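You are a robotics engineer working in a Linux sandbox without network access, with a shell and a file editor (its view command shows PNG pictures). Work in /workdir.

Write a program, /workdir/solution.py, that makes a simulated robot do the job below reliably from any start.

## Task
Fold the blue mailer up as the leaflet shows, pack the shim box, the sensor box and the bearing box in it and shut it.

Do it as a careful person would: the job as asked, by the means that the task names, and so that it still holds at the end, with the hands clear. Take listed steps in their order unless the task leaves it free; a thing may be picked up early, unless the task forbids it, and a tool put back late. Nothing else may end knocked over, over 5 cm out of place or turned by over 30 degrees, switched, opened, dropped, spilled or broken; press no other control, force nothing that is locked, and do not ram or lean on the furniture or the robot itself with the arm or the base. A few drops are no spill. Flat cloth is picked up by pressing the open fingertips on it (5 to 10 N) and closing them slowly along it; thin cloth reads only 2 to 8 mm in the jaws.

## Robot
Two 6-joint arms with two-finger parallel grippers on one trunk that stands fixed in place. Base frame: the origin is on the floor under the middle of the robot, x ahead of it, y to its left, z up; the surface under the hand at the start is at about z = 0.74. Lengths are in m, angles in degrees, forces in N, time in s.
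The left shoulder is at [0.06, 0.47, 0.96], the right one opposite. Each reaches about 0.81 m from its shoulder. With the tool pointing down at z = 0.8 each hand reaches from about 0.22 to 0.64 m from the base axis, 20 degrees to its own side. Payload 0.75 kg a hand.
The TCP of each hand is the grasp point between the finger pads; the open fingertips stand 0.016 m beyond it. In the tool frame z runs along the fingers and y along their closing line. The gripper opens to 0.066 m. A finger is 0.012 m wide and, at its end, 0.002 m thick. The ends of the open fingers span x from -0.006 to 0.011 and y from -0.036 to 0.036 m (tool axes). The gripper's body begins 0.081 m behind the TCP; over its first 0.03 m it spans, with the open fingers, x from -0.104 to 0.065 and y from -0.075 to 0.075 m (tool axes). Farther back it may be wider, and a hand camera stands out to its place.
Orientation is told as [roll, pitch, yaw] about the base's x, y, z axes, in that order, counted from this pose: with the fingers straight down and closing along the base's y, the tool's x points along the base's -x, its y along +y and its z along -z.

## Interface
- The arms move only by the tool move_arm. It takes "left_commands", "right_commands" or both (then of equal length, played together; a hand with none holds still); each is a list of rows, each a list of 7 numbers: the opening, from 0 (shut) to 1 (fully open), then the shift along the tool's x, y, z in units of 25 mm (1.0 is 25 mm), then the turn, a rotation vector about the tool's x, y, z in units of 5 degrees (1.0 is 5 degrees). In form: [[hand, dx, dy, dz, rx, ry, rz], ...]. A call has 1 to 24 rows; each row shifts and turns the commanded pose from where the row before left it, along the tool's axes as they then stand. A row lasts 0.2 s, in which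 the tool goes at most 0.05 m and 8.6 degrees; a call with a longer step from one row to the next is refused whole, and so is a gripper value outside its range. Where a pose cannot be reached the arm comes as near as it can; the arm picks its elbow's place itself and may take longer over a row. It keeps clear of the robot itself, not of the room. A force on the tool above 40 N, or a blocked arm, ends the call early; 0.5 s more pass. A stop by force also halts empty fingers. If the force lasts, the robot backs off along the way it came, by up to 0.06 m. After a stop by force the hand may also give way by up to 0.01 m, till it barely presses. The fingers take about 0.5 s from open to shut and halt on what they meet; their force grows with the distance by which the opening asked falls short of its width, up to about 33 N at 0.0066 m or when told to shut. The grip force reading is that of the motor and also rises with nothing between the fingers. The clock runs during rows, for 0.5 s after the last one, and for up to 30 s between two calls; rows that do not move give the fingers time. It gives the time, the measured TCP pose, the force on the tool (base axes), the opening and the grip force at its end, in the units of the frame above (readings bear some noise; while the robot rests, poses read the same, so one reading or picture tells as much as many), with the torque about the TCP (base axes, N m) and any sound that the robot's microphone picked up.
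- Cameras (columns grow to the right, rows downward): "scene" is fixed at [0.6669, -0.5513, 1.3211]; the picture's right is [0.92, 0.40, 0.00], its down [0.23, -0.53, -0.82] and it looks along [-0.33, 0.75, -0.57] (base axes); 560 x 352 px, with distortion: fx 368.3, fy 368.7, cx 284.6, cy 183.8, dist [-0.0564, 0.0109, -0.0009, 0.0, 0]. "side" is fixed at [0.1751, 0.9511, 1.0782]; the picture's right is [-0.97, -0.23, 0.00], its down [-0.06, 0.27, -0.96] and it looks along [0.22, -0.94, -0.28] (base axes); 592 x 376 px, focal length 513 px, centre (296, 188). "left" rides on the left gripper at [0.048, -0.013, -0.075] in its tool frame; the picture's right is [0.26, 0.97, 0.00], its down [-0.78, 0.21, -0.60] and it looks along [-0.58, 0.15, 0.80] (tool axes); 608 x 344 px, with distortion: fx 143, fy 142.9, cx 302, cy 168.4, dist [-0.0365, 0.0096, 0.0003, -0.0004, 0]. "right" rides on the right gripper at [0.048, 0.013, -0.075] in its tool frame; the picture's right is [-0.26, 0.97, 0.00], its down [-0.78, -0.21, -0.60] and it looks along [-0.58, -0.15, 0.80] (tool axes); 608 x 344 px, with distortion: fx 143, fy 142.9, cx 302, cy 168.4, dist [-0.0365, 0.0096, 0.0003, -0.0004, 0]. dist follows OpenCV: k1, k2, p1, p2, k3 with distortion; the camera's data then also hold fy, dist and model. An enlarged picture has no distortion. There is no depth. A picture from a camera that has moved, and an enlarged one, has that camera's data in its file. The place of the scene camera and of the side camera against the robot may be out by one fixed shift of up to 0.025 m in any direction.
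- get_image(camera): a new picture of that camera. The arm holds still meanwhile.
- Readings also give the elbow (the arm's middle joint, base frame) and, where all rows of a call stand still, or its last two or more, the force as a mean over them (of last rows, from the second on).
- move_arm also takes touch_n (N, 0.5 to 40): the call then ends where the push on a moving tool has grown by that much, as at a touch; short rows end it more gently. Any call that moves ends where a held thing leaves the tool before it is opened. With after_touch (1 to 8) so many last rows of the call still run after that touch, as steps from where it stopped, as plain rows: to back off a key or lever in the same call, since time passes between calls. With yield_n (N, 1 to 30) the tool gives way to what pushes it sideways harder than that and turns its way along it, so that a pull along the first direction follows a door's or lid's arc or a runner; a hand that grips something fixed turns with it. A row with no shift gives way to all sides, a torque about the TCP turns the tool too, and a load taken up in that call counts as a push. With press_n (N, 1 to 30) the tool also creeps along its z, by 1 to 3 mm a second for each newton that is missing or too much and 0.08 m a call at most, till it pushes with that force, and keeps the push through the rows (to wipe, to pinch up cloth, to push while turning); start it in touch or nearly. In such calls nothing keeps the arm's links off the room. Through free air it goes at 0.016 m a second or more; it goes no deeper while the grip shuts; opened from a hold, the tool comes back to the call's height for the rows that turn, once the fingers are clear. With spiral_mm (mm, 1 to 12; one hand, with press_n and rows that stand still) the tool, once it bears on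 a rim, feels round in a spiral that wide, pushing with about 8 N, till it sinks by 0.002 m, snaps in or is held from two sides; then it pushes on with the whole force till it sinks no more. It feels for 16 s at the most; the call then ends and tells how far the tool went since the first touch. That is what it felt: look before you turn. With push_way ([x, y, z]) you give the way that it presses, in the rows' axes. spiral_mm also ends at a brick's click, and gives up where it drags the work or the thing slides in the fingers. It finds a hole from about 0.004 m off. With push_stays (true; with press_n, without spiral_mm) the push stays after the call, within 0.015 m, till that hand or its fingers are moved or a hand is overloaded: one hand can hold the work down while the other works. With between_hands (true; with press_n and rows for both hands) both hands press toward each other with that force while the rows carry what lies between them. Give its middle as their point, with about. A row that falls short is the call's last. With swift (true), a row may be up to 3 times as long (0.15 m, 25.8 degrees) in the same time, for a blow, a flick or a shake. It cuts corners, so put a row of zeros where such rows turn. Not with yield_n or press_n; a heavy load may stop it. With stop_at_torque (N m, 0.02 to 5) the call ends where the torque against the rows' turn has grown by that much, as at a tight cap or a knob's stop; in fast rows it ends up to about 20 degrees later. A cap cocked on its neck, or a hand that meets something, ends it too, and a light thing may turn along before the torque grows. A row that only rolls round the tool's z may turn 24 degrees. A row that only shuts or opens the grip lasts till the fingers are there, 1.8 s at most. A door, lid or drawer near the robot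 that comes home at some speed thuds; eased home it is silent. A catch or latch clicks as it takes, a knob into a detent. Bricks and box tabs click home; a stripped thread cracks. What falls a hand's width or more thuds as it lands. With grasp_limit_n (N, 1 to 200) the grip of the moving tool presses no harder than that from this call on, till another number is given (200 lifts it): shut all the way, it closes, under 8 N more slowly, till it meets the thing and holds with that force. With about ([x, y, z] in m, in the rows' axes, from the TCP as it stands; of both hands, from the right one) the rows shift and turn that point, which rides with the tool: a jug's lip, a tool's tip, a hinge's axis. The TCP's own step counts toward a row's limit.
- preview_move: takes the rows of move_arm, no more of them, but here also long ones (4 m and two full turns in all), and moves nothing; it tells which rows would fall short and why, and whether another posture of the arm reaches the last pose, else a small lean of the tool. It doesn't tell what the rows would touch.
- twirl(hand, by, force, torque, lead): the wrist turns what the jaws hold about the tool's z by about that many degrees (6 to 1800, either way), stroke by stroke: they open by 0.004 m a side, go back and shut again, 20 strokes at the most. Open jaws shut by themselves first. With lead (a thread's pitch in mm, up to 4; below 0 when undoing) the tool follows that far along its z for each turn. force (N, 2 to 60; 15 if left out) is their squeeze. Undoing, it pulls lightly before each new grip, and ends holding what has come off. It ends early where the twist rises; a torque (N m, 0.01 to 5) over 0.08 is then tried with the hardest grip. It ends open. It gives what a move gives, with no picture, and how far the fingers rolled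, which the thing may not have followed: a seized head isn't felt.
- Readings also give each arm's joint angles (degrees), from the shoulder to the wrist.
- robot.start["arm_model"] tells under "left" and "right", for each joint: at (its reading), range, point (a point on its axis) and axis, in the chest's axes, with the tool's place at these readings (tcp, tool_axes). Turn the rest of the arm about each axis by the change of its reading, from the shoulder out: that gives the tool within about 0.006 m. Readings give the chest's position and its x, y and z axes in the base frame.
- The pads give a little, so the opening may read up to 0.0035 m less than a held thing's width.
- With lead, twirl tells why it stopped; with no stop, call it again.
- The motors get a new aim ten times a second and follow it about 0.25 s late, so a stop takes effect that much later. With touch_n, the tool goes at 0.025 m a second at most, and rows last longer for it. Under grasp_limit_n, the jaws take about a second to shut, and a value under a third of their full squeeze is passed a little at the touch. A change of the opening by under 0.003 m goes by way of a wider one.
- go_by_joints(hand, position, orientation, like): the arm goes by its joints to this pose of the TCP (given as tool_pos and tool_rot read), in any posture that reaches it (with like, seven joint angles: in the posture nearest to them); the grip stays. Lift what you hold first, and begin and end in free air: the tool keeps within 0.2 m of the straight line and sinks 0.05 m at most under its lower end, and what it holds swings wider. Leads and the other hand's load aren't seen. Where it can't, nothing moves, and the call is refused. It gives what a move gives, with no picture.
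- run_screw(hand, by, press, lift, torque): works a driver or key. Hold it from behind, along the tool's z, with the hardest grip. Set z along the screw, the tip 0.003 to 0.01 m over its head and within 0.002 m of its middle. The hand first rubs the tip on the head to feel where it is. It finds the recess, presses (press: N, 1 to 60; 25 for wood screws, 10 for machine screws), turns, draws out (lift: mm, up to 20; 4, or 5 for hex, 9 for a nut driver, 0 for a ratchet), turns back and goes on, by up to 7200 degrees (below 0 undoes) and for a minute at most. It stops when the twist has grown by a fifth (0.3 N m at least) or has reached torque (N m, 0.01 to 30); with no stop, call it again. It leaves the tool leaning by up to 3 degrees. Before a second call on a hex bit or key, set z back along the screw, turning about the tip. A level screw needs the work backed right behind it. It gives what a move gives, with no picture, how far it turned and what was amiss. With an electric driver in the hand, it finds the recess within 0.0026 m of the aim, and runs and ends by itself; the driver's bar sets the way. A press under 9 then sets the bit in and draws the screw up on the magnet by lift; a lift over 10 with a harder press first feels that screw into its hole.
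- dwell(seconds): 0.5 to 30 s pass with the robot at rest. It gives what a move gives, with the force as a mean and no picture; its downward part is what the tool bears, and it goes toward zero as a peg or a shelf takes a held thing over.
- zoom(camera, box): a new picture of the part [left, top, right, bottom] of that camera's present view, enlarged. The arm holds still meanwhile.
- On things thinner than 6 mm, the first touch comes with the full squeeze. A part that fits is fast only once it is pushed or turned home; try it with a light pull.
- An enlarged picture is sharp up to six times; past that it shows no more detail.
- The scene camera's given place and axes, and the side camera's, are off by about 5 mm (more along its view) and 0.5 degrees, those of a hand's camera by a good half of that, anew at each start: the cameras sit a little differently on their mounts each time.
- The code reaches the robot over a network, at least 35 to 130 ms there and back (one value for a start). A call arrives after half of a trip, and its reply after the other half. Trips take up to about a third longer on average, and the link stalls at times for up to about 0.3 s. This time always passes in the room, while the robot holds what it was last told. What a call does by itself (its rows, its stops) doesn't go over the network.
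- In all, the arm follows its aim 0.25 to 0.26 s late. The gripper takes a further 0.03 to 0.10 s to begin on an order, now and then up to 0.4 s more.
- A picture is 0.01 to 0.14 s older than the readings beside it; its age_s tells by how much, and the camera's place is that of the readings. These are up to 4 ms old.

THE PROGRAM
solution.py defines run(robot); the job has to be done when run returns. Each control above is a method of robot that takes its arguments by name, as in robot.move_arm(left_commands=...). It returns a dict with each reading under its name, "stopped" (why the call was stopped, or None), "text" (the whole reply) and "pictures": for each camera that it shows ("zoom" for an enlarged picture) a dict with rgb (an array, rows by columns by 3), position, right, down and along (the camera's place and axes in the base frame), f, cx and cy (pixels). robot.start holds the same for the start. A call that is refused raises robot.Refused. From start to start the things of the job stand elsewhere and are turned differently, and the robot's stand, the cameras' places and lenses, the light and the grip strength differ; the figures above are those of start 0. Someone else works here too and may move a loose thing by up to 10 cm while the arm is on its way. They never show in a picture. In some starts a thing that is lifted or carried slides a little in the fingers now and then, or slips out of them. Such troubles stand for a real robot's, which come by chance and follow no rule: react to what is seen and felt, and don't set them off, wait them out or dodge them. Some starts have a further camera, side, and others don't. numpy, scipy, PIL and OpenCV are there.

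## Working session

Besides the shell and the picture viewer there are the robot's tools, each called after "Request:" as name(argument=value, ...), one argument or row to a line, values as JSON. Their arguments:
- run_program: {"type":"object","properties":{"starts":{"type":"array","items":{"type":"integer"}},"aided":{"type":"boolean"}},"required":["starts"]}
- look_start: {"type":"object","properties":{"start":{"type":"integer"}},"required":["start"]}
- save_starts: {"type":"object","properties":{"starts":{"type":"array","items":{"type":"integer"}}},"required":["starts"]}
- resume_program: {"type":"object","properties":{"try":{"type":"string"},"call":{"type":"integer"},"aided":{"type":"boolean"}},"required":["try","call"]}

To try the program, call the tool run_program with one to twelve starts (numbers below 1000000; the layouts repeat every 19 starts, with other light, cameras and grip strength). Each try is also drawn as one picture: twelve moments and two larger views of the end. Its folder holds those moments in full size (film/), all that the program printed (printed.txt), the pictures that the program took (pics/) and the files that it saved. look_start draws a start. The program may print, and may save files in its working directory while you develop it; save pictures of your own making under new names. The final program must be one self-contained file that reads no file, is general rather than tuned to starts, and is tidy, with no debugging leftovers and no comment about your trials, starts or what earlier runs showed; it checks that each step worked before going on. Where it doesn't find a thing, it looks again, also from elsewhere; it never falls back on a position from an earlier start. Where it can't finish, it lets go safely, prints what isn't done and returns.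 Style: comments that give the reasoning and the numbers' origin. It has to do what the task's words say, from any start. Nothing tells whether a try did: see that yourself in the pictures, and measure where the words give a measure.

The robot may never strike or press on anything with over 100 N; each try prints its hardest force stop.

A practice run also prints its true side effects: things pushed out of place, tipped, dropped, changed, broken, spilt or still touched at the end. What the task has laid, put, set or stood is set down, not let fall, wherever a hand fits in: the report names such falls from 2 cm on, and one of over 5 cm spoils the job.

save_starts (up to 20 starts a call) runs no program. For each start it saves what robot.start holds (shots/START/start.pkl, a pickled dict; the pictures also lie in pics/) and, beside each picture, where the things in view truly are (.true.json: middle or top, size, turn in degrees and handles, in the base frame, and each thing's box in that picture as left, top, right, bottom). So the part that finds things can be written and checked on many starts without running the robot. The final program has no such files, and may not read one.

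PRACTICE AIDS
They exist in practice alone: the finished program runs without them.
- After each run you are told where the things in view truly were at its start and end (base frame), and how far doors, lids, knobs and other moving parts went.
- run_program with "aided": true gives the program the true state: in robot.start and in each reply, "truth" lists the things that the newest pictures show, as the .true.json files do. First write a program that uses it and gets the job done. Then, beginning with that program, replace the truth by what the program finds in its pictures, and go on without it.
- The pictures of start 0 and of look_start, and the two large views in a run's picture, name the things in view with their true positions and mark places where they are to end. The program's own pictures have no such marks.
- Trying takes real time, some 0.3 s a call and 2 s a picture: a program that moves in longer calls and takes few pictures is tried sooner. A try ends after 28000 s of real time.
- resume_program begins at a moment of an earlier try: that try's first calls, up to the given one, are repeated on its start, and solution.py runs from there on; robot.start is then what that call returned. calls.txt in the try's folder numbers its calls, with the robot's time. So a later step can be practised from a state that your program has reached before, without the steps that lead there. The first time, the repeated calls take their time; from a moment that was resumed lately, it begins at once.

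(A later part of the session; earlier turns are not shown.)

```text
truly, at the end (base frame, m): blue mailer middle [0.399, 0.015, 0.741], turned -98.0 degrees; shim box middle [0.404, 0.014, 0.751], turned 173.0 degrees; blue mailer inside top [0.403, 0.014, 0.743], turned -98.0 degrees; sensor box middle [0.393, 0.014, 0.767], turned -97.0 degrees; bearing box middle [0.393, 0.015, 0.784], turned 173.0 degrees; blue mailer left wall top middle [0.412, 0.104, 0.815], turned to 79.5 degrees (shut 90.0, open 0.0); blue mailer left front ear middle [0.377, 0.109, 0.779], turned to 89.8 degrees (shut 90.0, open 0.0); blue mailer right wall top middle [0.386, -0.075, 0.815], turned to 80.3 degrees (shut 90.0, open 0.0); blue mailer left outer wall middle [0.413, 0.107, 0.778], turned to 89.7 degrees (shut 90.0, open 0.0); blue mailer left inner wall middle [0.412, 0.1, 0.78], turned to 99.8 degrees (shut 90.0, open 0.0); blue mailer left lid wing middle [0.413, 0.09, 0.786], turned to 102.2 degrees (shut 90.0, open 0.0); blue mailer right outer wall middle [0.385, -0.078, 0.778], turned to 89.7 degrees (shut 90.0, open 0.0); blue mailer right front ear middle [0.351, -0.069, 0.779], turned to 89.9 degrees (shut 90.0, open 0.0); blue mailer left back ear middle [0.443, 0.099, 0.777], turned to 89.5 degrees (shut 90.0, open 0.0); blue mailer right inner wall middle [0.387, -0.071, 0.78], turned to 99.0 degrees (shut 90.0, open 0.0); blue mailer right back ear middle [0.417, -0.079, 0.777], turned to 89.5 degrees (shut 90.0, open 0.0)
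truly, parts that move: blue mailer right outer wall turns from 90 (shut) to 0 (open) degrees: -0 at the start, -0 to 92 on the way, 89.7 at the end; blue mailer right wall top turns from 90 (shut) to 0 (open) degrees: 0 at the start, -1.2 to 89 on the way, 80.3 at the end; blue mailer right front ear turns from 90 (shut) to 0 (open) degrees: -0 at the start, -32.6 to 172 on the way, 89.9 at the end; blue mailer right inner wall turns from 90 (shut) to 0 (open) degrees: 0 at the start, -0.1 to 110.3 on the way, 99 at the end; blue mailer right back ear turns from 90 (shut) to 0 (open) degrees: 0 at the start, -16.1 to 172 on the way, 89.5 at the end; blue mailer front wall turns from 90 (shut) to 0 (open) degrees: -0 at the start, -0 to 148.3 on the way, 82.9 at the end; blue mailer left inner wall turns from 90 (shut) to 0 (open) degrees: 0 at the start, -0.1 to 110.1 on the way, 99.8 at the end; blue mailer left wall top turns from 90 (shut) to 0 (open) degrees: 0 at the start, -0.9 to 90 on the way, 79.5 at the end
Done: the back wall raised
Done: the back wall upright
Done: the front wall raised
Done: the front wall upright
Done: the left ears in
Done: the right ears in
Done: the left wall latched
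Done: the right wall latched
Done: the shim box packed
Done: the sensor box packed
Done: the bearing box packed
Done: the left lid wing folded
Done: the right lid wing folded
Done: the lid shut

start 62: the program ran to its end; ended at 1152 s after 609 calls; force stops 0; side effects: none; picture: runs/083_start62/film.png
truly, at the start (base frame, m): blue mailer middle [0.325, -0.038, 0.741], turned -90.0 degrees; shim box middle [0.286, 0.31, 0.748], turned -30.0 degrees; blue mailer inside top [0.329, -0.038, 0.743], turned -90.0 degrees; sensor box middle [0.487, 0.288, 0.748], turned -142.0 degrees; bearing box middle [0.262, -0.357, 0.748], turned -35.0 degrees; blue mailer right outer wall middle [0.326, -0.168, 0.741], turned to -0.0 degrees (shut 90.0, open 0.0); blue mailer left inner wall middle [0.324, 0.171, 0.741], turned to 0.0 degrees (shut 90.0, open 0.0); blue mailer right wall top middle [0.327, -0.208, 0.741], turned to 0.0 degrees (shut 90.0, open 0.0); blue mailer right front ear middle [0.235, -0.154, 0.741], turned to -0.0 degrees (shut 90.0, open 0.0); blue mailer right back ear middle [0.418, -0.152, 0.741], turned to 0.0 degrees (shut 90.0, open 0.0); blue mailer left wall top middle [0.324, 0.132, 0.741], turned to 0.0 degrees (shut 90.0, open 0.0); blue mailer right inner wall middle [0.327, -0.247, 0.741], turned to 0.0 degrees (shut 90.0, open 0.0); blue mailer front wall middle [0.233, -0.039, 0.741], turned to -0.0 degrees (shut 90.0, open 0.0); blue mailer back wall middle [0.418, -0.037, 0.741], turned to -0.0 degrees (shut 90.0, open 0.0); blue mailer left back ear middle [0.416, 0.078, 0.741], turned to 0.0 degrees (shut 90.0, open 0.0); blue mailer left outer wall middle [0.324, 0.092, 0.741], turned to -0.0 degrees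 (shut 90.0, open 0.0)
truly, at the end (base frame, m): blue mailer middle [0.385, 0.01, 0.741], turned -95.0 degrees; shim box middle [0.391, 0.007, 0.751], turned 176.0 degrees; blue mailer inside top [0.389, 0.01, 0.743], turned -95.0 degrees; sensor box middle [0.375, 0.007, 0.767], turned -95.0 degrees; bearing box middle [0.376, 0.011, 0.784], turned 175.0 degrees; blue mailer left wall top middle [0.392, 0.1, 0.815], turned to 79.7 degrees (shut 90.0, open 0.0); blue mailer left front ear middle [0.357, 0.102, 0.779], turned to 89.8 degrees (shut 90.0, open 0.0); blue mailer right wall top middle [0.378, -0.08, 0.815], turned to 80.0 degrees (shut 90.0, open 0.0); blue mailer left outer wall middle [0.393, 0.103, 0.778], turned to 89.7 degrees (shut 90.0, open 0.0); blue mailer left inner wall middle [0.392, 0.096, 0.78], turned to 99.6 degrees (shut 90.0, open 0.0); blue mailer left lid wing middle [0.397, 0.085, 0.786], turned to 102.2 degrees (shut 90.0, open 0.0); blue mailer left back ear middle [0.425, 0.097, 0.777], turned to 89.5 degrees (shut 90.0, open 0.0); blue mailer right front ear middle [0.342, -0.077, 0.779], turned to 89.8 degrees (shut 90.0, open 0.0); blue mailer right outer wall middle [0.378, -0.083, 0.778], turned to 89.7 degrees (shut 90.0, open 0.0); blue mailer right inner wall middle [0.378, -0.076, 0.78], turned to 99.3 degrees (shut 90.0, open 0.0); blue mailer right back ear middle [0.41, -0.083, 0.777], turned to 89.5 degrees (shut 90.0, open 0.0)
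truly, parts that move: blue mailer right outer wall turns from 90 (shut) to 0 (open) degrees: -0 at the start, -0.1 to 91.6 on the way, 89.7 at the end; blue mailer left inner wall turns from 90 (shut) to 0 (open) degrees: 0 at the start, -0.1 to 109.9 on the way, 99.6 at the end; blue mailer right wall top turns from 90 (shut) to 0 (open) degrees: 0 at the start, 0 to 91.1 on the way, 80 at the end; blue mailer right front ear turns from 90 (shut) to 0 (open) degrees: -0 at the start, -32.2 to 172 on the way, 89.8 at the end; blue mailer right back ear turns from 90 (shut) to 0 (open) degrees: 0 at the start, -15.8 to 172 on the way, 89.5 at the end; blue mailer left wall top turns from 90 (shut) to 0 (open) degrees: 0 at the start, -1.4 to 89.8 on the way, 79.7 at the end; blue mailer right inner wall turns from 90 (shut) to 0 (open) degrees: 0 at the start, -0.1 to 109.2 on the way, 99.3 at the end; blue mailer front wall turns from 90 (shut) to 0 (open) degrees: -0 at the start, -0 to 148.2 on the way, 82.9 at the end
Done: the back wall raised
Done: the back wall upright
Done: the front wall raised
Done: the front wall upright
Done: the left ears in
Done: the right ears in
Done: the left wall latched
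Done: the right wall latched
Done: the shim box packed
Done: the sensor box packed
Done: the bearing box packed
Done: the left lid wing folded
Done: the right lid wing folded
Done: the lid shut

start 63: the program ran to its end; ended at 1164 s after 613 calls; force stops 0; side effects: none; picture: runs/083_start63/film.png
truly, at the start (base frame, m): blue mailer middle [0.28, 0.01, 0.741], turned -52.0 degrees; shim box middle [0.302, 0.397, 0.748], turned -137.0 degrees; blue mailer inside top [0.283, 0.012, 0.743], turned -52.0 degrees; sensor box middle [0.461, 0.358, 0.748], turned -9.0 degrees; bearing box middle [0.351, -0.33, 0.748], turned -135.0 degrees; blue mailer right outer wall middle [0.36, -0.092, 0.741], turned to -0.0 degrees (shut 90.0, open 0.0); blue mailer right wall top middle [0.385, -0.124, 0.741], turned to 0.0 degrees (shut 90.0, open 0.0); blue mailer right front ear middle [0.279, -0.137, 0.741], turned to -0.0 degrees (shut 90.0, open 0.0); blue mailer right back ear middle [0.423, -0.024, 0.741], turned to 0.0 degrees (shut 90.0, open 0.0); blue mailer right inner wall middle [0.409, -0.155, 0.741], turned to 0.0 degrees (shut 90.0, open 0.0); blue mailer front wall middle [0.207, -0.048, 0.741], turned to -0.0 degrees (shut 90.0, open 0.0); blue mailer back wall middle [0.353, 0.067, 0.741], turned to -0.0 degrees (shut 90.0, open 0.0); blue mailer left lid wing middle [0.357, 0.209, 0.741], turned to 0.0 degrees (shut 90.0, open 0.0); blue mailer right lid wing middle [0.492, 0.038, 0.741], turned to 0.0 degrees (shut 90.0, open 0.0); blue mailer left back ear middle [0.28, 0.157, 0.741], turned to 0.0 degrees (shut 90.0, open 0.0); blue mailer lid middle [0.425, 0.124, 0.741], turned to -0.0 degrees (shut 90.0, open 0.0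)
truly, at the end (base frame, m): blue mailer middle [0.401, 0.011, 0.741], turned -89.0 degrees; shim box middle [0.405, 0.01, 0.751], turned 2.0 degrees; blue mailer inside top [0.405, 0.011, 0.743], turned -89.0 degrees; sensor box middle [0.391, 0.012, 0.767], turned 91.0 degrees; bearing box middle [0.393, 0.012, 0.784], turned 1.0 degrees; blue mailer left wall top middle [0.399, 0.101, 0.815], turned to 79.6 degrees (shut 90.0, open 0.0); blue mailer right wall top middle [0.402, -0.079, 0.815], turned to 79.7 degrees (shut 90.0, open 0.0); blue mailer left front ear middle [0.363, 0.1, 0.779], turned to 89.7 degrees (shut 90.0, open 0.0); blue mailer left outer wall middle [0.399, 0.104, 0.778], turned to 89.7 degrees (shut 90.0, open 0.0); blue mailer left inner wall middle [0.399, 0.097, 0.78], turned to 99.8 degrees (shut 90.0, open 0.0); blue mailer right front ear middle [0.367, -0.08, 0.779], turned to 89.7 degrees (shut 90.0, open 0.0); blue mailer left lid wing middle [0.404, 0.087, 0.786], turned to 102.2 degrees (shut 90.0, open 0.0); blue mailer right outer wall middle [0.403, -0.083, 0.778], turned to 89.7 degrees (shut 90.0, open 0.0); blue mailer left back ear middle [0.431, 0.102, 0.777], turned to 89.5 degrees (shut 90.0, open 0.0); blue mailer right inner wall middle [0.402, -0.076, 0.78], turned to 99.7 degrees (shut 90.0, open 0.0); blue mailer right lid wing middle [0.408, -0.065, 0.786], turned to 102.1 degrees (shut 90.0, open 0.0)
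truly, parts that move: blue mailer right outer wall turns from 90 (shut) to 0 (open) degrees: -0 at the start, -0 to 92 on the way, 89.7 at the end; blue mailer right wall top turns from 90 (shut) to 0 (open) degrees: 0 at the start, -1.1 to 90.2 on the way, 79.7 at the end; blue mailer right front ear turns from 90 (shut) to 0 (open) degrees: -0 at the start, -34.8 to 172 on the way, 89.7 at the end; blue mailer right back ear turns from 90 (shut) to 0 (open) degrees: 0 at the start, -14.3 to 172 on the way, 89.5 at the end; blue mailer right inner wall turns from 90 (shut) to 0 (open) degrees: 0 at the start, -0.1 to 110.7 on the way, 99.7 at the end; blue mailer front wall turns from 90 (shut) to 0 (open) degrees: -0 at the start, -0 to 148.7 on the way, 82.9 at the end; blue mailer back wall turns from 90 (shut) to 0 (open) degrees: -0 at the start, -0 to 147.6 on the way, 88.2 at the end; blue mailer left lid wing turns from 90 (shut) to 0 (open) degrees: 0 at the start, -12.5 to 172 on the way, 102.2 at the end
Done: the back wall raised
Done: the back wall upright
Done: the front wall raised
Done: the front wall upright
Done: the left ears in
Done: the right ears in
Done: the left wall latched
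Done: the right wall latched
Done: the shim box packed
Done: the sensor box packed
Done: the bearing box packed
Done: the left lid wing folded
Done: the right lid wing folded
Done: the lid shut

start 64: the program ran to its end; ended at 806 s after 462 calls; force stops 0; side effects: none; picture: runs/083_start64/film.png
truly, at the start (base frame, m): blue mailer middle [0.264, 0.054, 0.741], turned -97.0 degrees; shim box middle [0.346, 0.429, 0.748], turned 47.0 degrees; blue mailer inside top [0.268, 0.053, 0.743], turned -97.0 degrees; sensor box middle [0.46, 0.252, 0.748], turned -44.0 degrees; bearing box middle [0.443, -0.397, 0.748], turned -105.0 degrees; blue mailer right back ear middle [0.34, -0.072, 0.741], turned to 0.0 degrees (shut 90.0, open 0.0); blue mailer left inner wall middle [0.291, 0.261, 0.741], turned to 0.0 degrees (shut 90.0, open 0.0); blue mailer right lid wing middle [0.432, -0.078, 0.741], turned to 0.0 degrees (shut 90.0, open 0.0); blue mailer right outer wall middle [0.247, -0.075, 0.741], turned to -0.0 degrees (shut 90.0, open 0.0); blue mailer left wall top middle [0.286, 0.222, 0.741], turned to 0.0 degrees (shut 90.0, open 0.0); blue mailer left back ear middle [0.37, 0.156, 0.741], turned to 0.0 degrees (shut 90.0, open 0.0); blue mailer right wall top middle [0.242, -0.115, 0.741], turned to 0.0 degrees (shut 90.0, open 0.0); blue mailer back wall middle [0.356, 0.042, 0.741], turned to -0.0 degrees (shut 90.0, open 0.0); blue mailer right inner wall middle [0.237, -0.154, 0.741], turned to 0.0 degrees (shut 90.0, open 0.0); blue mailer left lid wing middle [0.46, 0.138, 0.741], turned to 0.0 degrees (shut 90.0, open 0.0); blue mailer left outer wall middle [0.281, 0.183, 0.741], turned to -0.0 degrees (shut 90.0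, open 0.0)
truly, at the end (base frame, m): blue mailer middle [0.416, 0.005, 0.741], turned -93.0 degrees; shim box middle [0.346, 0.429, 0.748], turned 47.0 degrees; blue mailer inside top [0.42, 0.005, 0.743], turned -93.0 degrees; sensor box middle [0.495, 0.444, 0.748], turned 1.0 degrees; bearing box middle [0.439, -0.436, 0.748], turned 180.0 degrees; blue mailer left wall top middle [0.424, 0.143, 0.803], turned to 37.4 degrees (shut 90.0, open 0.0); blue mailer right inner wall middle [0.405, -0.204, 0.742], turned to -0.1 degrees (shut 90.0, open 0.0); blue mailer left inner wall middle [0.422, 0.11, 0.819], turned to 68.5 degrees (shut 90.0, open 0.0); blue mailer right wall top middle [0.407, -0.165, 0.742], turned to -0.1 degrees (shut 90.0, open 0.0); blue mailer right lid wing middle [0.499, -0.109, 0.864], turned to 1.1 degrees (shut 90.0, open 0.0); blue mailer left outer wall middle [0.422, 0.12, 0.77], turned to 52.0 degrees (shut 90.0, open 0.0); blue mailer left front ear middle [0.384, 0.095, 0.78], turned to 93.1 degrees (shut 90.0, open 0.0); blue mailer left lid wing middle [0.511, 0.109, 0.864], turned to 1.0 degrees (shut 90.0, open 0.0); blue mailer right outer wall middle [0.409, -0.125, 0.742], turned to 0.1 degrees (shut 90.0, open 0.0); blue mailer right front ear middle [0.375, -0.078, 0.78], turned to 102.1 degrees (shut 90.0, open 0.0); blue mailer left back ear middle [0.458, 0.091, 0.78], turned to 93.0 degrees (shut 90.0, open 0.0)
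truly, parts that move: blue mailer right back ear turns from 90 (shut) to 0 (open) degrees: 0 at the start, -16.9 to 172 on the way, 102.6 at the end; blue mailer left inner wall turns from 90 (shut) to 0 (open) degrees: 0 at the start, -0.1 to 117.2 on the way, 68.5 at the end; blue mailer right lid wing turns from 90 (shut) to 0 (open) degrees: 0 at the start, 0 to 4.7 on the way, 1.1 at the end; blue mailer right outer wall turns from 90 (shut) to 0 (open) degrees: -0 at the start, -0 to 1.4 on the way, 0.1 at the end; blue mailer left wall top turns from 90 (shut) to 0 (open) degrees: 0 at the start, -1.7 to 72.3 on the way, 37.4 at the end; blue mailer left back ear turns from 90 (shut) to 0 (open) degrees: 0 at the start, -29.5 to 172 on the way, 93 at the end; blue mailer right wall top turns from 90 (shut) to 0 (open) degrees: 0 at the start, -0.1 to 0 on the way, -0.1 at the end; blue mailer back wall turns from 90 (shut) to 0 (open) degrees: -0 at the start, -0 to 148.5 on the way, 81.3 at the end
On the way to the back wall raised: the sensor box has slipped out of the jaws
Done: the back wall raised
Done: the back wall upright
Done: the front wall raised
Done: the front wall upright
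Done: the left ears in
Done: the right ears in
On the way to the left wall latched: the left hand cannot reach [424. 144. 882.]
The mailer is not packed and shut: a move was stopped: out of reach. Only the steps named above are done.

start 65: the program ran to its end; ended at 1236 s after 677 calls; force stops 0; side effects: none; picture: runs/083_start65/film.png
truly, at the start (base frame, m): blue mailer middle [0.263, 0.025, 0.741], turned -97.0 degrees; shim box middle [0.214, 0.327, 0.748], turned -70.0 degrees; blue mailer inside top [0.267, 0.025, 0.743], turned -97.0 degrees; sensor box middle [0.433, 0.343, 0.748], turned -59.0 degrees; bearing box middle [0.274, -0.344, 0.748], turned -130.0 degrees; blue mailer back wall middle [0.356, 0.015, 0.741], turned to -0.0 degrees (shut 90.0, open 0.0); blue mailer right back ear middle [0.341, -0.1, 0.741], turned to 0.0 degrees (shut 90.0, open 0.0); blue mailer lid middle [0.447, 0.004, 0.741], turned to -0.0 degrees (shut 90.0, open 0.0); blue mailer right lid wing middle [0.434, -0.104, 0.741], turned to 0.0 degrees (shut 90.0, open 0.0); blue mailer right outer wall middle [0.249, -0.104, 0.741], turned to -0.0 degrees (shut 90.0, open 0.0); blue mailer left back ear middle [0.367, 0.129, 0.741], turned to 0.0 degrees (shut 90.0, open 0.0); blue mailer right wall top middle [0.244, -0.143, 0.741], turned to 0.0 degrees (shut 90.0, open 0.0); blue mailer left lid wing middle [0.458, 0.113, 0.741], turned to 0.0 degrees (shut 90.0, open 0.0); blue mailer left inner wall middle [0.287, 0.233, 0.741], turned to 0.0 degrees (shut 90.0, open 0.0); blue mailer tuck flap middle [0.534, -0.006, 0.741], turned to -0.0 degrees (shut 90.0, open 0.0); blue mailer front wall middle [0.171, 0.036, 0.741], turned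 to -0.0 degrees (shut 90.0, open 0.0)
truly, at the end (base frame, m): blue mailer middle [0.396, 0.007, 0.741], turned -98.0 degrees; shim box middle [0.401, 0.004, 0.751], turned 172.0 degrees; blue mailer inside top [0.4, 0.006, 0.743], turned -98.0 degrees; sensor box middle [0.388, 0.005, 0.767], turned 83.0 degrees; bearing box middle [0.391, 0.008, 0.784], turned -7.0 degrees; blue mailer left wall top middle [0.408, 0.096, 0.815], turned to 80.2 degrees (shut 90.0, open 0.0); blue mailer right wall top middle [0.384, -0.082, 0.815], turned to 80.4 degrees (shut 90.0, open 0.0); blue mailer left front ear middle [0.372, 0.101, 0.779], turned to 89.7 degrees (shut 90.0, open 0.0); blue mailer left outer wall middle [0.408, 0.1, 0.778], turned to 89.7 degrees (shut 90.0, open 0.0); blue mailer right front ear middle [0.348, -0.077, 0.779], turned to 89.7 degrees (shut 90.0, open 0.0); blue mailer right outer wall middle [0.383, -0.086, 0.778], turned to 89.7 degrees (shut 90.0, open 0.0); blue mailer left inner wall middle [0.407, 0.093, 0.78], turned to 99.1 degrees (shut 90.0, open 0.0); blue mailer right inner wall middle [0.384, -0.079, 0.78], turned to 99.0 degrees (shut 90.0, open 0.0); blue mailer left lid wing middle [0.411, 0.082, 0.786], turned to 102.0 degrees (shut 90.0, open 0.0); blue mailer right back ear middle [0.415, -0.087, 0.777], turned to 89.5 degrees (shut 90.0, open 0.0); blue mailer right lid wing middle [0.39, -0.069, 0.786], turned to 101.9 degrees (shut 90.0, open 0.0)
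truly, parts that move: blue mailer back wall turns from 90 (shut) to 0 (open) degrees: -0 at the start, -0 to 148 on the way, 88.5 at the end; blue mailer right back ear turns from 90 (shut) to 0 (open) degrees: 0 at the start, -15.5 to 172 on the way, 89.5 at the end; blue mailer lid turns from 90 (shut) to 0 (open) degrees: -0 at the start, -31 to 94 on the way, 93.9 at the end; blue mailer right lid wing turns from 90 (shut) to 0 (open) degrees: 0 at the start, -1.2 to 172 on the way, 101.9 at the end; blue mailer right outer wall turns from 90 (shut) to 0 (open) degrees: -0 at the start, -0 to 91.9 on the way, 89.7 at the end; blue mailer left back ear turns from 90 (shut) to 0 (open) degrees: 0 at the start, -27.9 to 171.7 on the way, 89.5 at the end; blue mailer right wall top turns from 90 (shut) to 0 (open) degrees: 0 at the start, -1 to 90.1 on the way, 80.4 at the end; blue mailer left lid wing turns from 90 (shut) to 0 (open) degrees: 0 at the start, -11.7 to 172 on the way, 102 at the end
On the way to the back wall raised: the sensor box has slipped out of the jaws
Done: the back wall raised
Done: the back wall upright
Done: the front wall raised
Done: the front wall upright
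Done: the left ears in
Done: the right ears in
Done: the left wall latched
Done: the right wall latched
Done: the shim box packed
Done: the sensor box packed
On the way to the bearing box packed: the bearing box has slipped out of the jaws
Done: the bearing box packed
Done: the left lid wing folded
Done: the right lid wing folded
Done: the lid shut

start 66: the program ran to its end; ended at 1241 s after 659 calls; force stops 0; side effects: none; picture: runs/083_start66/film.png
truly, at the start (base frame, m): blue mailer middle [0.295, 0.095, 0.741], turned -102.0 degrees; shim box middle [0.322, 0.478, 0.748], turned -82.0 degrees; blue mailer inside top [0.299, 0.094, 0.743], turned -102.0 degrees; sensor box middle [0.51, 0.31, 0.748], turned 103.0 degrees; bearing box middle [0.255, -0.241, 0.748], turned 24.0 degrees; blue mailer left inner wall middle [0.338, 0.299, 0.741], turned to 0.0 degrees (shut 90.0, open 0.0); blue mailer left wall top middle [0.33, 0.261, 0.741], turned to 0.0 degrees (shut 90.0, open 0.0); blue mailer right outer wall middle [0.269, -0.033, 0.741], turned to -0.0 degrees (shut 90.0, open 0.0); blue mailer left outer wall middle [0.322, 0.222, 0.741], turned to -0.0 degrees (shut 90.0, open 0.0); blue mailer right back ear middle [0.361, -0.037, 0.741], turned to 0.0 degrees (shut 90.0, open 0.0); blue mailer right wall top middle [0.26, -0.072, 0.741], turned to 0.0 degrees (shut 90.0, open 0.0); blue mailer left back ear middle [0.409, 0.189, 0.741], turned to 0.0 degrees (shut 90.0, open 0.0); blue mailer right front ear middle [0.182, 0.001, 0.741], turned to -0.0 degrees (shut 90.0, open 0.0); blue mailer right inner wall middle [0.252, -0.11, 0.741], turned to 0.0 degrees (shut 90.0, open 0.0); blue mailer back wall middle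 [0.386, 0.075, 0.741], turned to -0.0 degrees (shut 90.0, open 0.0); blue mailer left front ear middle [0.229, 0.226, 0.741], turned to -0.0 degrees (shut 90.0, open 0.0)
truly, at the end (base frame, m): blue mailer middle [0.402, 0.006, 0.741], turned -92.0 degrees; shim box middle [0.404, 0.007, 0.751], turned 178.0 degrees; blue mailer inside top [0.406, 0.006, 0.743], turned -92.0 degrees; sensor box middle [0.394, 0.007, 0.767], turned -91.0 degrees; bearing box middle [0.395, 0.005, 0.784], turned 179.0 degrees; blue mailer left wall top middle [0.405, 0.097, 0.815], turned to 79.5 degrees (shut 90.0, open 0.0); blue mailer right wall top middle [0.399, -0.084, 0.815], turned to 79.0 degrees (shut 90.0, open 0.0); blue mailer left front ear middle [0.369, 0.098, 0.779], turned to 89.6 degrees (shut 90.0, open 0.0); blue mailer right front ear middle [0.363, -0.082, 0.779], turned to 89.5 degrees (shut 90.0, open 0.0); blue mailer left outer wall middle [0.405, 0.1, 0.778], turned to 89.7 degrees (shut 90.0, open 0.0); blue mailer right outer wall middle [0.398, -0.087, 0.778], turned to 89.7 degrees (shut 90.0, open 0.0); blue mailer left inner wall middle [0.404, 0.093, 0.78], turned to 99.8 degrees (shut 90.0, open 0.0); blue mailer right inner wall middle [0.399, -0.08, 0.78], turned to 100.3 degrees (shut 90.0, open 0.0); blue mailer left lid wing middle [0.41, 0.083, 0.786], turned to 102.0 degrees (shut 90.0, open 0.0); blue mailer right lid wing middle [0.405, -0.07, 0.786], turned to 102.0 degrees (shut 90.0, open 0.0); blue mailer left back ear middle [0.437, 0.095, 0.777], turned to 89.5 degrees (shut 90.0, open 0.0)
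truly, parts that move: blue mailer left inner wall turns from 90 (shut) to 0 (open) degrees: 0 at the start, -0.6 to 110.4 on the way, 99.8 at the end; blue mailer left wall top turns from 90 (shut) to 0 (open) degrees: 0 at the start, -0.1 to 89.2 on the way, 79.5 at the end; blue mailer right outer wall turns from 90 (shut) to 0 (open) degrees: -0 at the start, -0 to 92.1 on the way, 89.7 at the end; blue mailer left outer wall turns from 90 (shut) to 0 (open) degrees: -0 at the start, -0.1 to 91.5 on the way, 89.7 at the end; blue mailer right back ear turns from 90 (shut) to 0 (open) degrees: 0 at the start, -16.6 to 172 on the way, 89.5 at the end; blue mailer right wall top turns from 90 (shut) to 0 (open) degrees: 0 at the start, -1.2 to 88.9 on the way, 79 at the end; blue mailer left back ear turns from 90 (shut) to 0 (open) degrees: 0 at the start, -29.1 to 172 on the way, 89.5 at the end; blue mailer right front ear turns from 90 (shut) to 0 (open) degrees: -0 at the start, -35.1 to 172 on the way, 89.5 at the end
Done: the back wall raised
Done: the back wall upright
Done: the front wall raised
Done: the front wall upright
Done: the left ears in
Done: the right ears in
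Done: the left wall latched
Done: the right wall latched
On the way to the shim box packed: the shim box has slipped out of the jaws
Done: the shim box packed
Done: the sensor box packed
Done: the bearing box packed
Done: the left lid wing folded
Done: the right lid wing folded
Done: the lid shut

start 67: the program ran to its end; ended at 1305 s after 688 calls; force stops 1, the hardest at 40 N; side effects: none; picture: runs/083_start67/film.png
truly, at the start (base frame, m): blue mailer middle [0.262, -0.091, 0.741], turned -84.0 degrees; shim box middle [0.484, 0.121, 0.748], turned 169.0 degrees; blue mailer inside top [0.266, -0.09, 0.743], turned -84.0 degrees; sensor box middle [0.269, 0.253, 0.748], turned 75.0 degrees; bearing box middle [0.501, -0.428, 0.748], turned 77.0 degrees; blue mailer right back ear middle [0.366, -0.195, 0.741], turned to 0.0 degrees (shut 90.0, open 0.0); blue mailer right outer wall middle [0.276, -0.22, 0.741], turned to -0.0 degrees (shut 90.0, open 0.0); blue mailer right wall top middle [0.28, -0.259, 0.741], turned to 0.0 degrees (shut 90.0, open 0.0); blue mailer right inner wall middle [0.285, -0.298, 0.741], turned to 0.0 degrees (shut 90.0, open 0.0); blue mailer right lid wing middle [0.457, -0.179, 0.741], turned to 0.0 degrees (shut 90.0, open 0.0); blue mailer back wall middle [0.355, -0.08, 0.741], turned to -0.0 degrees (shut 90.0, open 0.0); blue mailer left wall top middle [0.243, 0.078, 0.741], turned to 0.0 degrees (shut 90.0, open 0.0); blue mailer left outer wall middle [0.248, 0.039, 0.741], turned to -0.0 degrees (shut 90.0, open 0.0); blue mailer left inner wall middle [0.239, 0.117, 0.741], turned to 0.0 degrees (shut 90.0, open 0.0); blue mailer right front ear middle [0.183, -0.215, 0.741],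 turned to -0.0 degrees (shut 90.0, open 0.0); blue mailer left back ear middle [0.34, 0.034, 0.741], turned to 0.0 degrees (shut 90.0, open 0.0)
truly, at the end (base frame, m): blue mailer middle [0.401, 0.006, 0.741], turned -87.0 degrees; shim box middle [0.406, 0.004, 0.751], turned -177.0 degrees; blue mailer inside top [0.405, 0.006, 0.743], turned -87.0 degrees; sensor box middle [0.394, 0.003, 0.767], turned 91.0 degrees; bearing box middle [0.397, 0.01, 0.784], turned -178.0 degrees; blue mailer left wall top middle [0.397, 0.096, 0.815], turned to 80.2 degrees (shut 90.0, open 0.0); blue mailer left front ear middle [0.361, 0.094, 0.779], turned to 89.9 degrees (shut 90.0, open 0.0); blue mailer right wall top middle [0.405, -0.084, 0.815], turned to 80.5 degrees (shut 90.0, open 0.0); blue mailer left outer wall middle [0.397, 0.099, 0.778], turned to 89.7 degrees (shut 90.0, open 0.0); blue mailer left inner wall middle [0.397, 0.092, 0.78], turned to 99.1 degrees (shut 90.0, open 0.0); blue mailer right front ear middle [0.37, -0.085, 0.779], turned to 89.9 degrees (shut 90.0, open 0.0); blue mailer left lid wing middle [0.402, 0.082, 0.786], turned to 102.2 degrees (shut 90.0, open 0.0); blue mailer left back ear middle [0.429, 0.097, 0.777], turned to 89.5 degrees (shut 90.0, open 0.0); blue mailer right outer wall middle [0.406, -0.087, 0.778], turned to 89.7 degrees (shut 90.0, open 0.0); blue mailer right inner wall middle [0.405, -0.08, 0.78], turned to 98.9 degrees (shut 90.0, open 0.0); blue mailer right lid wing middle [0.409, -0.07, 0.786], turned to 101.9 degrees (shut 90.0, open 0.0)
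truly, parts that move: blue mailer right back ear turns from 90 (shut) to 0 (open) degrees: 0 at the start, -20.1 to 172 on the way, 89.7 at the end; blue mailer right outer wall turns from 90 (shut) to 0 (open) degrees: -0 at the start, -0.1 to 91.5 on the way, 89.7 at the end; blue mailer right wall top turns from 90 (shut) to 0 (open) degrees: 0 at the start, 0 to 94.4 on the way, 80.5 at the end; blue mailer right inner wall turns from 90 (shut) to 0 (open) degrees: 0 at the start, -0.1 to 110.9 on the way, 98.9 at the end; blue mailer right lid wing turns from 90 (shut) to 0 (open) degrees: 0 at the start, 0 to 172 on the way, 101.9 at the end; blue mailer back wall turns from 90 (shut) to 0 (open) degrees: -0 at the start, -0 to 149.6 on the way, 88.9 at the end; blue mailer left wall top turns from 90 (shut) to 0 (open) degrees: 0 at the start, -1.2 to 90.7 on the way, 80.2 at the end; blue mailer left outer wall turns from 90 (shut) to 0 (open) degrees: -0 at the start, -0.1 to 91.5 on the way, 89.7 at the end
Done: the back wall raised
Done: the back wall upright
Done: the front wall raised
Done: the front wall upright
Done: the left ears in
Done: the right ears in
Done: the left wall latched
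Done: the right wall latched
On the way to the shim box packed: the shim box has slipped out of the jaws
Done: the shim box packed
On the way to the sensor box packed: the sensor box has slipped out of the jaws
Done: the sensor box packed
Done: the bearing box packed
Done: the left lid wing folded
Done: the right lid wing folded
Done: the lid shut

start 68: the program ran to its end; ended at 429 s after 290 calls; force stops 0; side effects: none; picture: runs/083_start68/film.png
truly, at the start (base frame, m): blue mailer middle [0.292, 0.05, 0.741], turned -93.0 degrees; shim box middle [0.455, 0.315, 0.748], turned -59.0 degrees; blue mailer inside top [0.296, 0.05, 0.743], turned -93.0 degrees; sensor box middle [0.325, 0.497, 0.748], turned 96.0 degrees; bearing box middle [0.261, -0.254, 0.748], turned -100.0 degrees; blue mailer right outer wall middle [0.285, -0.08, 0.741], turned to -0.0 degrees (shut 90.0, open 0.0); blue mailer right wall top middle [0.282, -0.119, 0.741], turned to 0.0 degrees (shut 90.0, open 0.0); blue mailer right front ear middle [0.194, -0.059, 0.741], turned to -0.0 degrees (shut 90.0, open 0.0); blue mailer right back ear middle [0.377, -0.07, 0.741], turned to 0.0 degrees (shut 90.0, open 0.0); blue mailer front wall middle [0.2, 0.056, 0.741], turned to -0.0 degrees (shut 90.0, open 0.0); blue mailer back wall middle [0.385, 0.045, 0.741], turned to -0.0 degrees (shut 90.0, open 0.0); blue mailer right inner wall middle [0.28, -0.158, 0.741], turned to 0.0 degrees (shut 90.0, open 0.0); blue mailer left inner wall middle [0.304, 0.259, 0.741], turned to 0.0 degrees (shut 90.0, open 0.0); blue mailer left wall top middle [0.302, 0.22, 0.741], turned to 0.0 degrees (shut 90.0, open 0.0); blue mailer left outer wall middle [0.3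, 0.18, 0.741], turned to -0.0 degrees (shut 90.0, open 0.0); blue mailer right lid wing middle [0.469, -0.069, 0.741], turned to 0.0 degrees (shut 90.0, open 0.0)
truly, at the end (base frame, m): blue mailer middle [0.349, 0.004, 0.742], turned -92.0 degrees; shim box middle [0.447, 0.435, 0.748], turned -1.0 degrees; blue mailer inside top [0.353, 0.004, 0.743], turned -92.0 degrees; sensor box middle [0.325, 0.497, 0.748], turned 96.0 degrees; bearing box middle [0.285, -0.382, 0.748], turned 179.0 degrees; blue mailer left inner wall middle [0.354, 0.213, 0.742], turned to -0.1 degrees (shut 90.0, open 0.0); blue mailer right inner wall middle [0.343, -0.205, 0.742], turned to -0.0 degrees (shut 90.0, open 0.0); blue mailer left wall top middle [0.353, 0.174, 0.742], turned to 0.0 degrees (shut 90.0, open 0.0); blue mailer right wall top middle [0.344, -0.166, 0.742], turned to -0.0 degrees (shut 90.0, open 0.0); blue mailer left outer wall middle [0.352, 0.134, 0.742], turned to 0.0 degrees (shut 90.0, open 0.0); blue mailer right outer wall middle [0.345, -0.126, 0.742], turned to 0.0 degrees (shut 90.0, open 0.0); blue mailer left front ear middle [0.26, 0.122, 0.742], turned to 0.1 degrees (shut 90.0, open 0.0); blue mailer right front ear middle [0.254, -0.109, 0.742], turned to 0.1 degrees (shut 90.0, open 0.0); blue mailer left back ear middle [0.443, 0.107, 0.762], turned to 52.6 degrees (shut 90.0, open 0.0); blue mailer right back ear middle [0.437, -0.113, 0.742], turned to 0.4 degrees (shut 90.0, open 0.0); blue mailer right lid wing middle [0.53, -0.11, 0.742], turned to 0.3 degrees (shut 90.0, open 0.0)
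truly, parts that move: blue mailer right outer wall turns from 90 (shut) to 0 (open) degrees: -0 at the start, -0 to 0.1 on the way, 0 at the end; blue mailer right wall top turns from 90 (shut) to 0 (open) degrees: 0 at the start, 0 to 0.3 on the way, -0 at the end; blue mailer right front ear turns from 90 (shut) to 0 (open) degrees: -0 at the start, -0 to 0.1 on the way, 0.1 at the end; blue mailer right back ear turns from 90 (shut) to 0 (open) degrees: 0 at the start, 0 to 0.4 on the way, 0.4 at the end; blue mailer front wall turns from 90 (shut) to 0 (open) degrees: -0 at the start, -0 to 0.1 on the way, -0 at the end; blue mailer back wall turns from 90 (shut) to 0 (open) degrees: -0 at the start, -0 to 3.8 on the way, 0 at the end; blue mailer right inner wall turns from 90 (shut) to 0 (open) degrees: 0 at the start, -0.1 to 0 on the way, -0 at the end; blue mailer left inner wall turns from 90 (shut) to 0 (open) degrees: 0 at the start, -0.1 to 0 on the way, -0.1 at the end
On the way to the back wall raised: the ear of the back wall would not lift
On the way to the back wall raised: the ear of the back wall would not lift
On the way to the back wall raised: the ear of the back wall would not lift
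The mailer is not packed and shut: could not get the back wall raised. Only the steps named above are done.

start 69: the program ran to its end; ended at 1297 s after 675 calls; force stops 0; side effects: none; picture: runs/083_start69/film.png
truly, at the start (base frame, m): blue mailer middle [0.238, 0.156, 0.741], turned -77.0 degrees; shim box middle [0.516, 0.374, 0.748], turned -112.0 degrees; blue mailer inside top [0.242, 0.157, 0.743], turned -77.0 degrees; sensor box middle [0.324, 0.417, 0.748], turned 104.0 degrees; bearing box middle [0.242, -0.336, 0.748], turned 69.0 degrees; blue mailer right outer wall middle [0.267, 0.03, 0.741], turned to -0.0 degrees (shut 90.0, open 0.0); blue mailer right wall top middle [0.276, -0.009, 0.741], turned to 0.0 degrees (shut 90.0, open 0.0); blue mailer right inner wall middle [0.284, -0.048, 0.741], turned to 0.0 degrees (shut 90.0, open 0.0); blue mailer right back ear middle [0.353, 0.064, 0.741], turned to 0.0 degrees (shut 90.0, open 0.0); blue mailer right front ear middle [0.174, 0.024, 0.741], turned to -0.0 degrees (shut 90.0, open 0.0); blue mailer back wall middle [0.329, 0.177, 0.741], turned to -0.0 degrees (shut 90.0, open 0.0); blue mailer right lid wing middle [0.442, 0.09, 0.741], turned to 0.0 degrees (shut 90.0, open 0.0); blue mailer front wall middle [0.148, 0.136, 0.741], turned to -0.0 degrees (shut 90.0, open 0.0); blue mailer lid middle [0.418, 0.197, 0.741], turned to -0.0 degrees (shut 90.0, open 0.0); blue mailer left lid wing middle [0.394, 0.303, 0.741], turned to 0.0 degrees (shut 90.0, open 0.0); blue mailer left back ear middle [0.302, 0.289, 0.741], turned to 0.0 degrees (shut 90.0, open 0.0)
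truly, at the end (base frame, m): blue mailer middle [0.413, 0.0, 0.741], turned -95.0 degrees; shim box middle [0.419, 0.0, 0.751], turned -5.0 degrees; blue mailer inside top [0.417, 0.0, 0.743], turned -95.0 degrees; sensor box middle [0.407, -0.001, 0.767], turned -95.0 degrees; bearing box middle [0.409, 0.003, 0.784], turned 176.0 degrees; blue mailer right wall top middle [0.405, -0.09, 0.815], turned to 80.0 degrees (shut 90.0, open 0.0); blue mailer left wall top middle [0.42, 0.09, 0.815], turned to 80.1 degrees (shut 90.0, open 0.0); blue mailer left front ear middle [0.385, 0.093, 0.779], turned to 89.5 degrees (shut 90.0, open 0.0); blue mailer right front ear middle [0.37, -0.087, 0.779], turned to 89.5 degrees (shut 90.0, open 0.0); blue mailer right outer wall middle [0.405, -0.093, 0.778], turned to 89.7 degrees (shut 90.0, open 0.0); blue mailer left outer wall middle [0.421, 0.093, 0.778], turned to 89.7 degrees (shut 90.0, open 0.0); blue mailer right inner wall middle [0.406, -0.086, 0.78], turned to 99.3 degrees (shut 90.0, open 0.0); blue mailer left inner wall middle [0.42, 0.086, 0.78], turned to 99.3 degrees (shut 90.0, open 0.0); blue mailer right lid wing middle [0.411, -0.076, 0.786], turned to 102.1 degrees (shut 90.0, open 0.0); blue mailer right back ear middle [0.437, -0.092, 0.777], turned to 89.5 degrees (shut 90.0, open 0.0); blue mailer left lid wing middle [0.424, 0.076, 0.786], turned to 101.9 degrees (shut 90.0, open 0.0)
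truly, parts that move: blue mailer right outer wall turns from 90 (shut) to 0 (open) degrees: -0 at the start, -0 to 91.7 on the way, 89.7 at the end; blue mailer right wall top turns from 90 (shut) to 0 (open) degrees: 0 at the start, -1.3 to 91 on the way, 80 at the end; blue mailer right inner wall turns from 90 (shut) to 0 (open) degrees: 0 at the start, -0.1 to 109.8 on the way, 99.3 at the end; blue mailer right back ear turns from 90 (shut) to 0 (open) degrees: 0 at the start, -13.6 to 172 on the way, 89.5 at the end; blue mailer right front ear turns from 90 (shut) to 0 (open) degrees: -0 at the start, -34.2 to 172 on the way, 89.5 at the end; blue mailer back wall turns from 90 (shut) to 0 (open) degrees: -0 at the start, -0 to 147.4 on the way, 88.9 at the end; blue mailer right lid wing turns from 90 (shut) to 0 (open) degrees: 0 at the start, 0 to 172 on the way, 102.1 at the end; blue mailer front wall turns from 90 (shut) to 0 (open) degrees: -0 at the start, -0 to 148.6 on the way, 83.9 at the end
Done: the back wall raised
Done: the back wall upright
Done: the front wall raised
Done: the front wall upright
Done: the left ears in
Done: the right ears in
Done: the left wall latched
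Done: the right wall latched
Done: the shim box packed
Done: the sensor box packed
Done: the bearing box packed
Done: the left lid wing folded
Done: the right lid wing folded
Done: the lid shut

start 70: the program ran to its end; ended at 1184 s after 646 calls; force stops 0; side effects: none; picture: runs/083_start70/film.png
truly, at the start (base frame, m): blue mailer middle [0.287, 0.149, 0.741], turned -118.0 degrees; shim box middle [0.273, 0.468, 0.748], turned -91.0 degrees; blue mailer inside top [0.291, 0.147, 0.743], turned -118.0 degrees; sensor box middle [0.353, 0.472, 0.748], turned 90.0 degrees; bearing box middle [0.491, -0.213, 0.748], turned 172.0 degrees; blue mailer right back ear middle [0.313, 0.004, 0.741], turned to 0.0 degrees (shut 90.0, open 0.0); blue mailer right outer wall middle [0.226, 0.035, 0.741], turned to -0.0 degrees (shut 90.0, open 0.0); blue mailer right wall top middle [0.207, 0.0, 0.741], turned to 0.0 degrees (shut 90.0, open 0.0); blue mailer back wall middle [0.369, 0.105, 0.741], turned to -0.0 degrees (shut 90.0, open 0.0); blue mailer right inner wall middle [0.188, -0.035, 0.741], turned to 0.0 degrees (shut 90.0, open 0.0); blue mailer right front ear middle [0.152, 0.091, 0.741], turned to -0.0 degrees (shut 90.0, open 0.0); blue mailer right lid wing middle [0.398, -0.034, 0.741], turned to 0.0 degrees (shut 90.0, open 0.0); blue mailer front wall middle [0.205, 0.193, 0.741], turned to -0.0 degrees (shut 90.0, open 0.0); blue mailer lid middle [0.45, 0.062, 0.741], turned to -0.0 degrees (shut 90.0, open 0.0); blue mailer left back ear middle [0.422, 0.207, 0.741], turned to 0.0 degrees (shut 90.0, open 0.0); blue mailer left outer wall middle [0.349, 0.264, 0.741], turned to -0.0 degrees (shut 90.0, open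 0.0)
truly, at the end (base frame, m): blue mailer middle [0.388, 0.007, 0.741], turned -96.0 degrees; shim box middle [0.392, 0.006, 0.751], turned 173.0 degrees; blue mailer inside top [0.392, 0.006, 0.743], turned -96.0 degrees; sensor box middle [0.378, 0.008, 0.767], turned 84.0 degrees; bearing box middle [0.378, 0.007, 0.784], turned -6.0 degrees; blue mailer left wall top middle [0.397, 0.097, 0.815], turned to 78.6 degrees (shut 90.0, open 0.0); blue mailer right wall top middle [0.378, -0.083, 0.815], turned to 79.2 degrees (shut 90.0, open 0.0); blue mailer left front ear middle [0.362, 0.1, 0.779], turned to 89.8 degrees (shut 90.0, open 0.0); blue mailer left outer wall middle [0.398, 0.1, 0.778], turned to 89.7 degrees (shut 90.0, open 0.0); blue mailer left inner wall middle [0.397, 0.093, 0.78], turned to 100.7 degrees (shut 90.0, open 0.0); blue mailer right front ear middle [0.342, -0.079, 0.779], turned to 89.8 degrees (shut 90.0, open 0.0); blue mailer right outer wall middle [0.378, -0.086, 0.778], turned to 89.7 degrees (shut 90.0, open 0.0); blue mailer right inner wall middle [0.378, -0.079, 0.78], turned to 100.1 degrees (shut 90.0, open 0.0); blue mailer left lid wing middle [0.401, 0.082, 0.786], turned to 102.2 degrees (shut 90.0, open 0.0); blue mailer right back ear middle [0.41, -0.086, 0.777], turned to 89.5 degrees (shut 90.0, open 0.0); blue mailer left back ear middle [0.43, 0.093, 0.777], turned to 89.5 degrees (shut 90.0, open 0.0)
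truly, parts that move: blue mailer right back ear turns from 90 (shut) to 0 (open) degrees: 0 at the start, -28 to 172 on the way, 89.5 at the end; blue mailer right outer wall turns from 90 (shut) to 0 (open) degrees: -0 at the start, -0 to 92.4 on the way, 89.7 at the end; blue mailer right wall top turns from 90 (shut) to 0 (open) degrees: 0 at the start, -1 to 83.6 on the way, 79.2 at the end; blue mailer back wall turns from 90 (shut) to 0 (open) degrees: -0 at the start, -0 to 149.8 on the way, 88.2 at the end; blue mailer right inner wall turns from 90 (shut) to 0 (open) degrees: 0 at the start, -0.1 to 109.6 on the way, 100.1 at the end; blue mailer right front ear turns from 90 (shut) to 0 (open) degrees: -0 at the start, -35.2 to 172 on the way, 89.8 at the end; blue mailer right lid wing turns from 90 (shut) to 0 (open) degrees: 0 at the start, 0 to 172 on the way, 102.1 at the end; blue mailer front wall turns from 90 (shut) to 0 (open) degrees: -0 at the start, -0 to 148.8 on the way, 82.8 at the end
Done: the back wall raised
Done: the back wall upright
Done: the front wall raised
Done: the front wall upright
Done: the left ears in
Done: the right ears in
Done: the left wall latched
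Done: the right wall latched
Done: the shim box packed
Done: the sensor box packed
Done: the bearing box packed
Done: the left lid wing folded
Done: the right lid wing folded
Done: the lid shut
```

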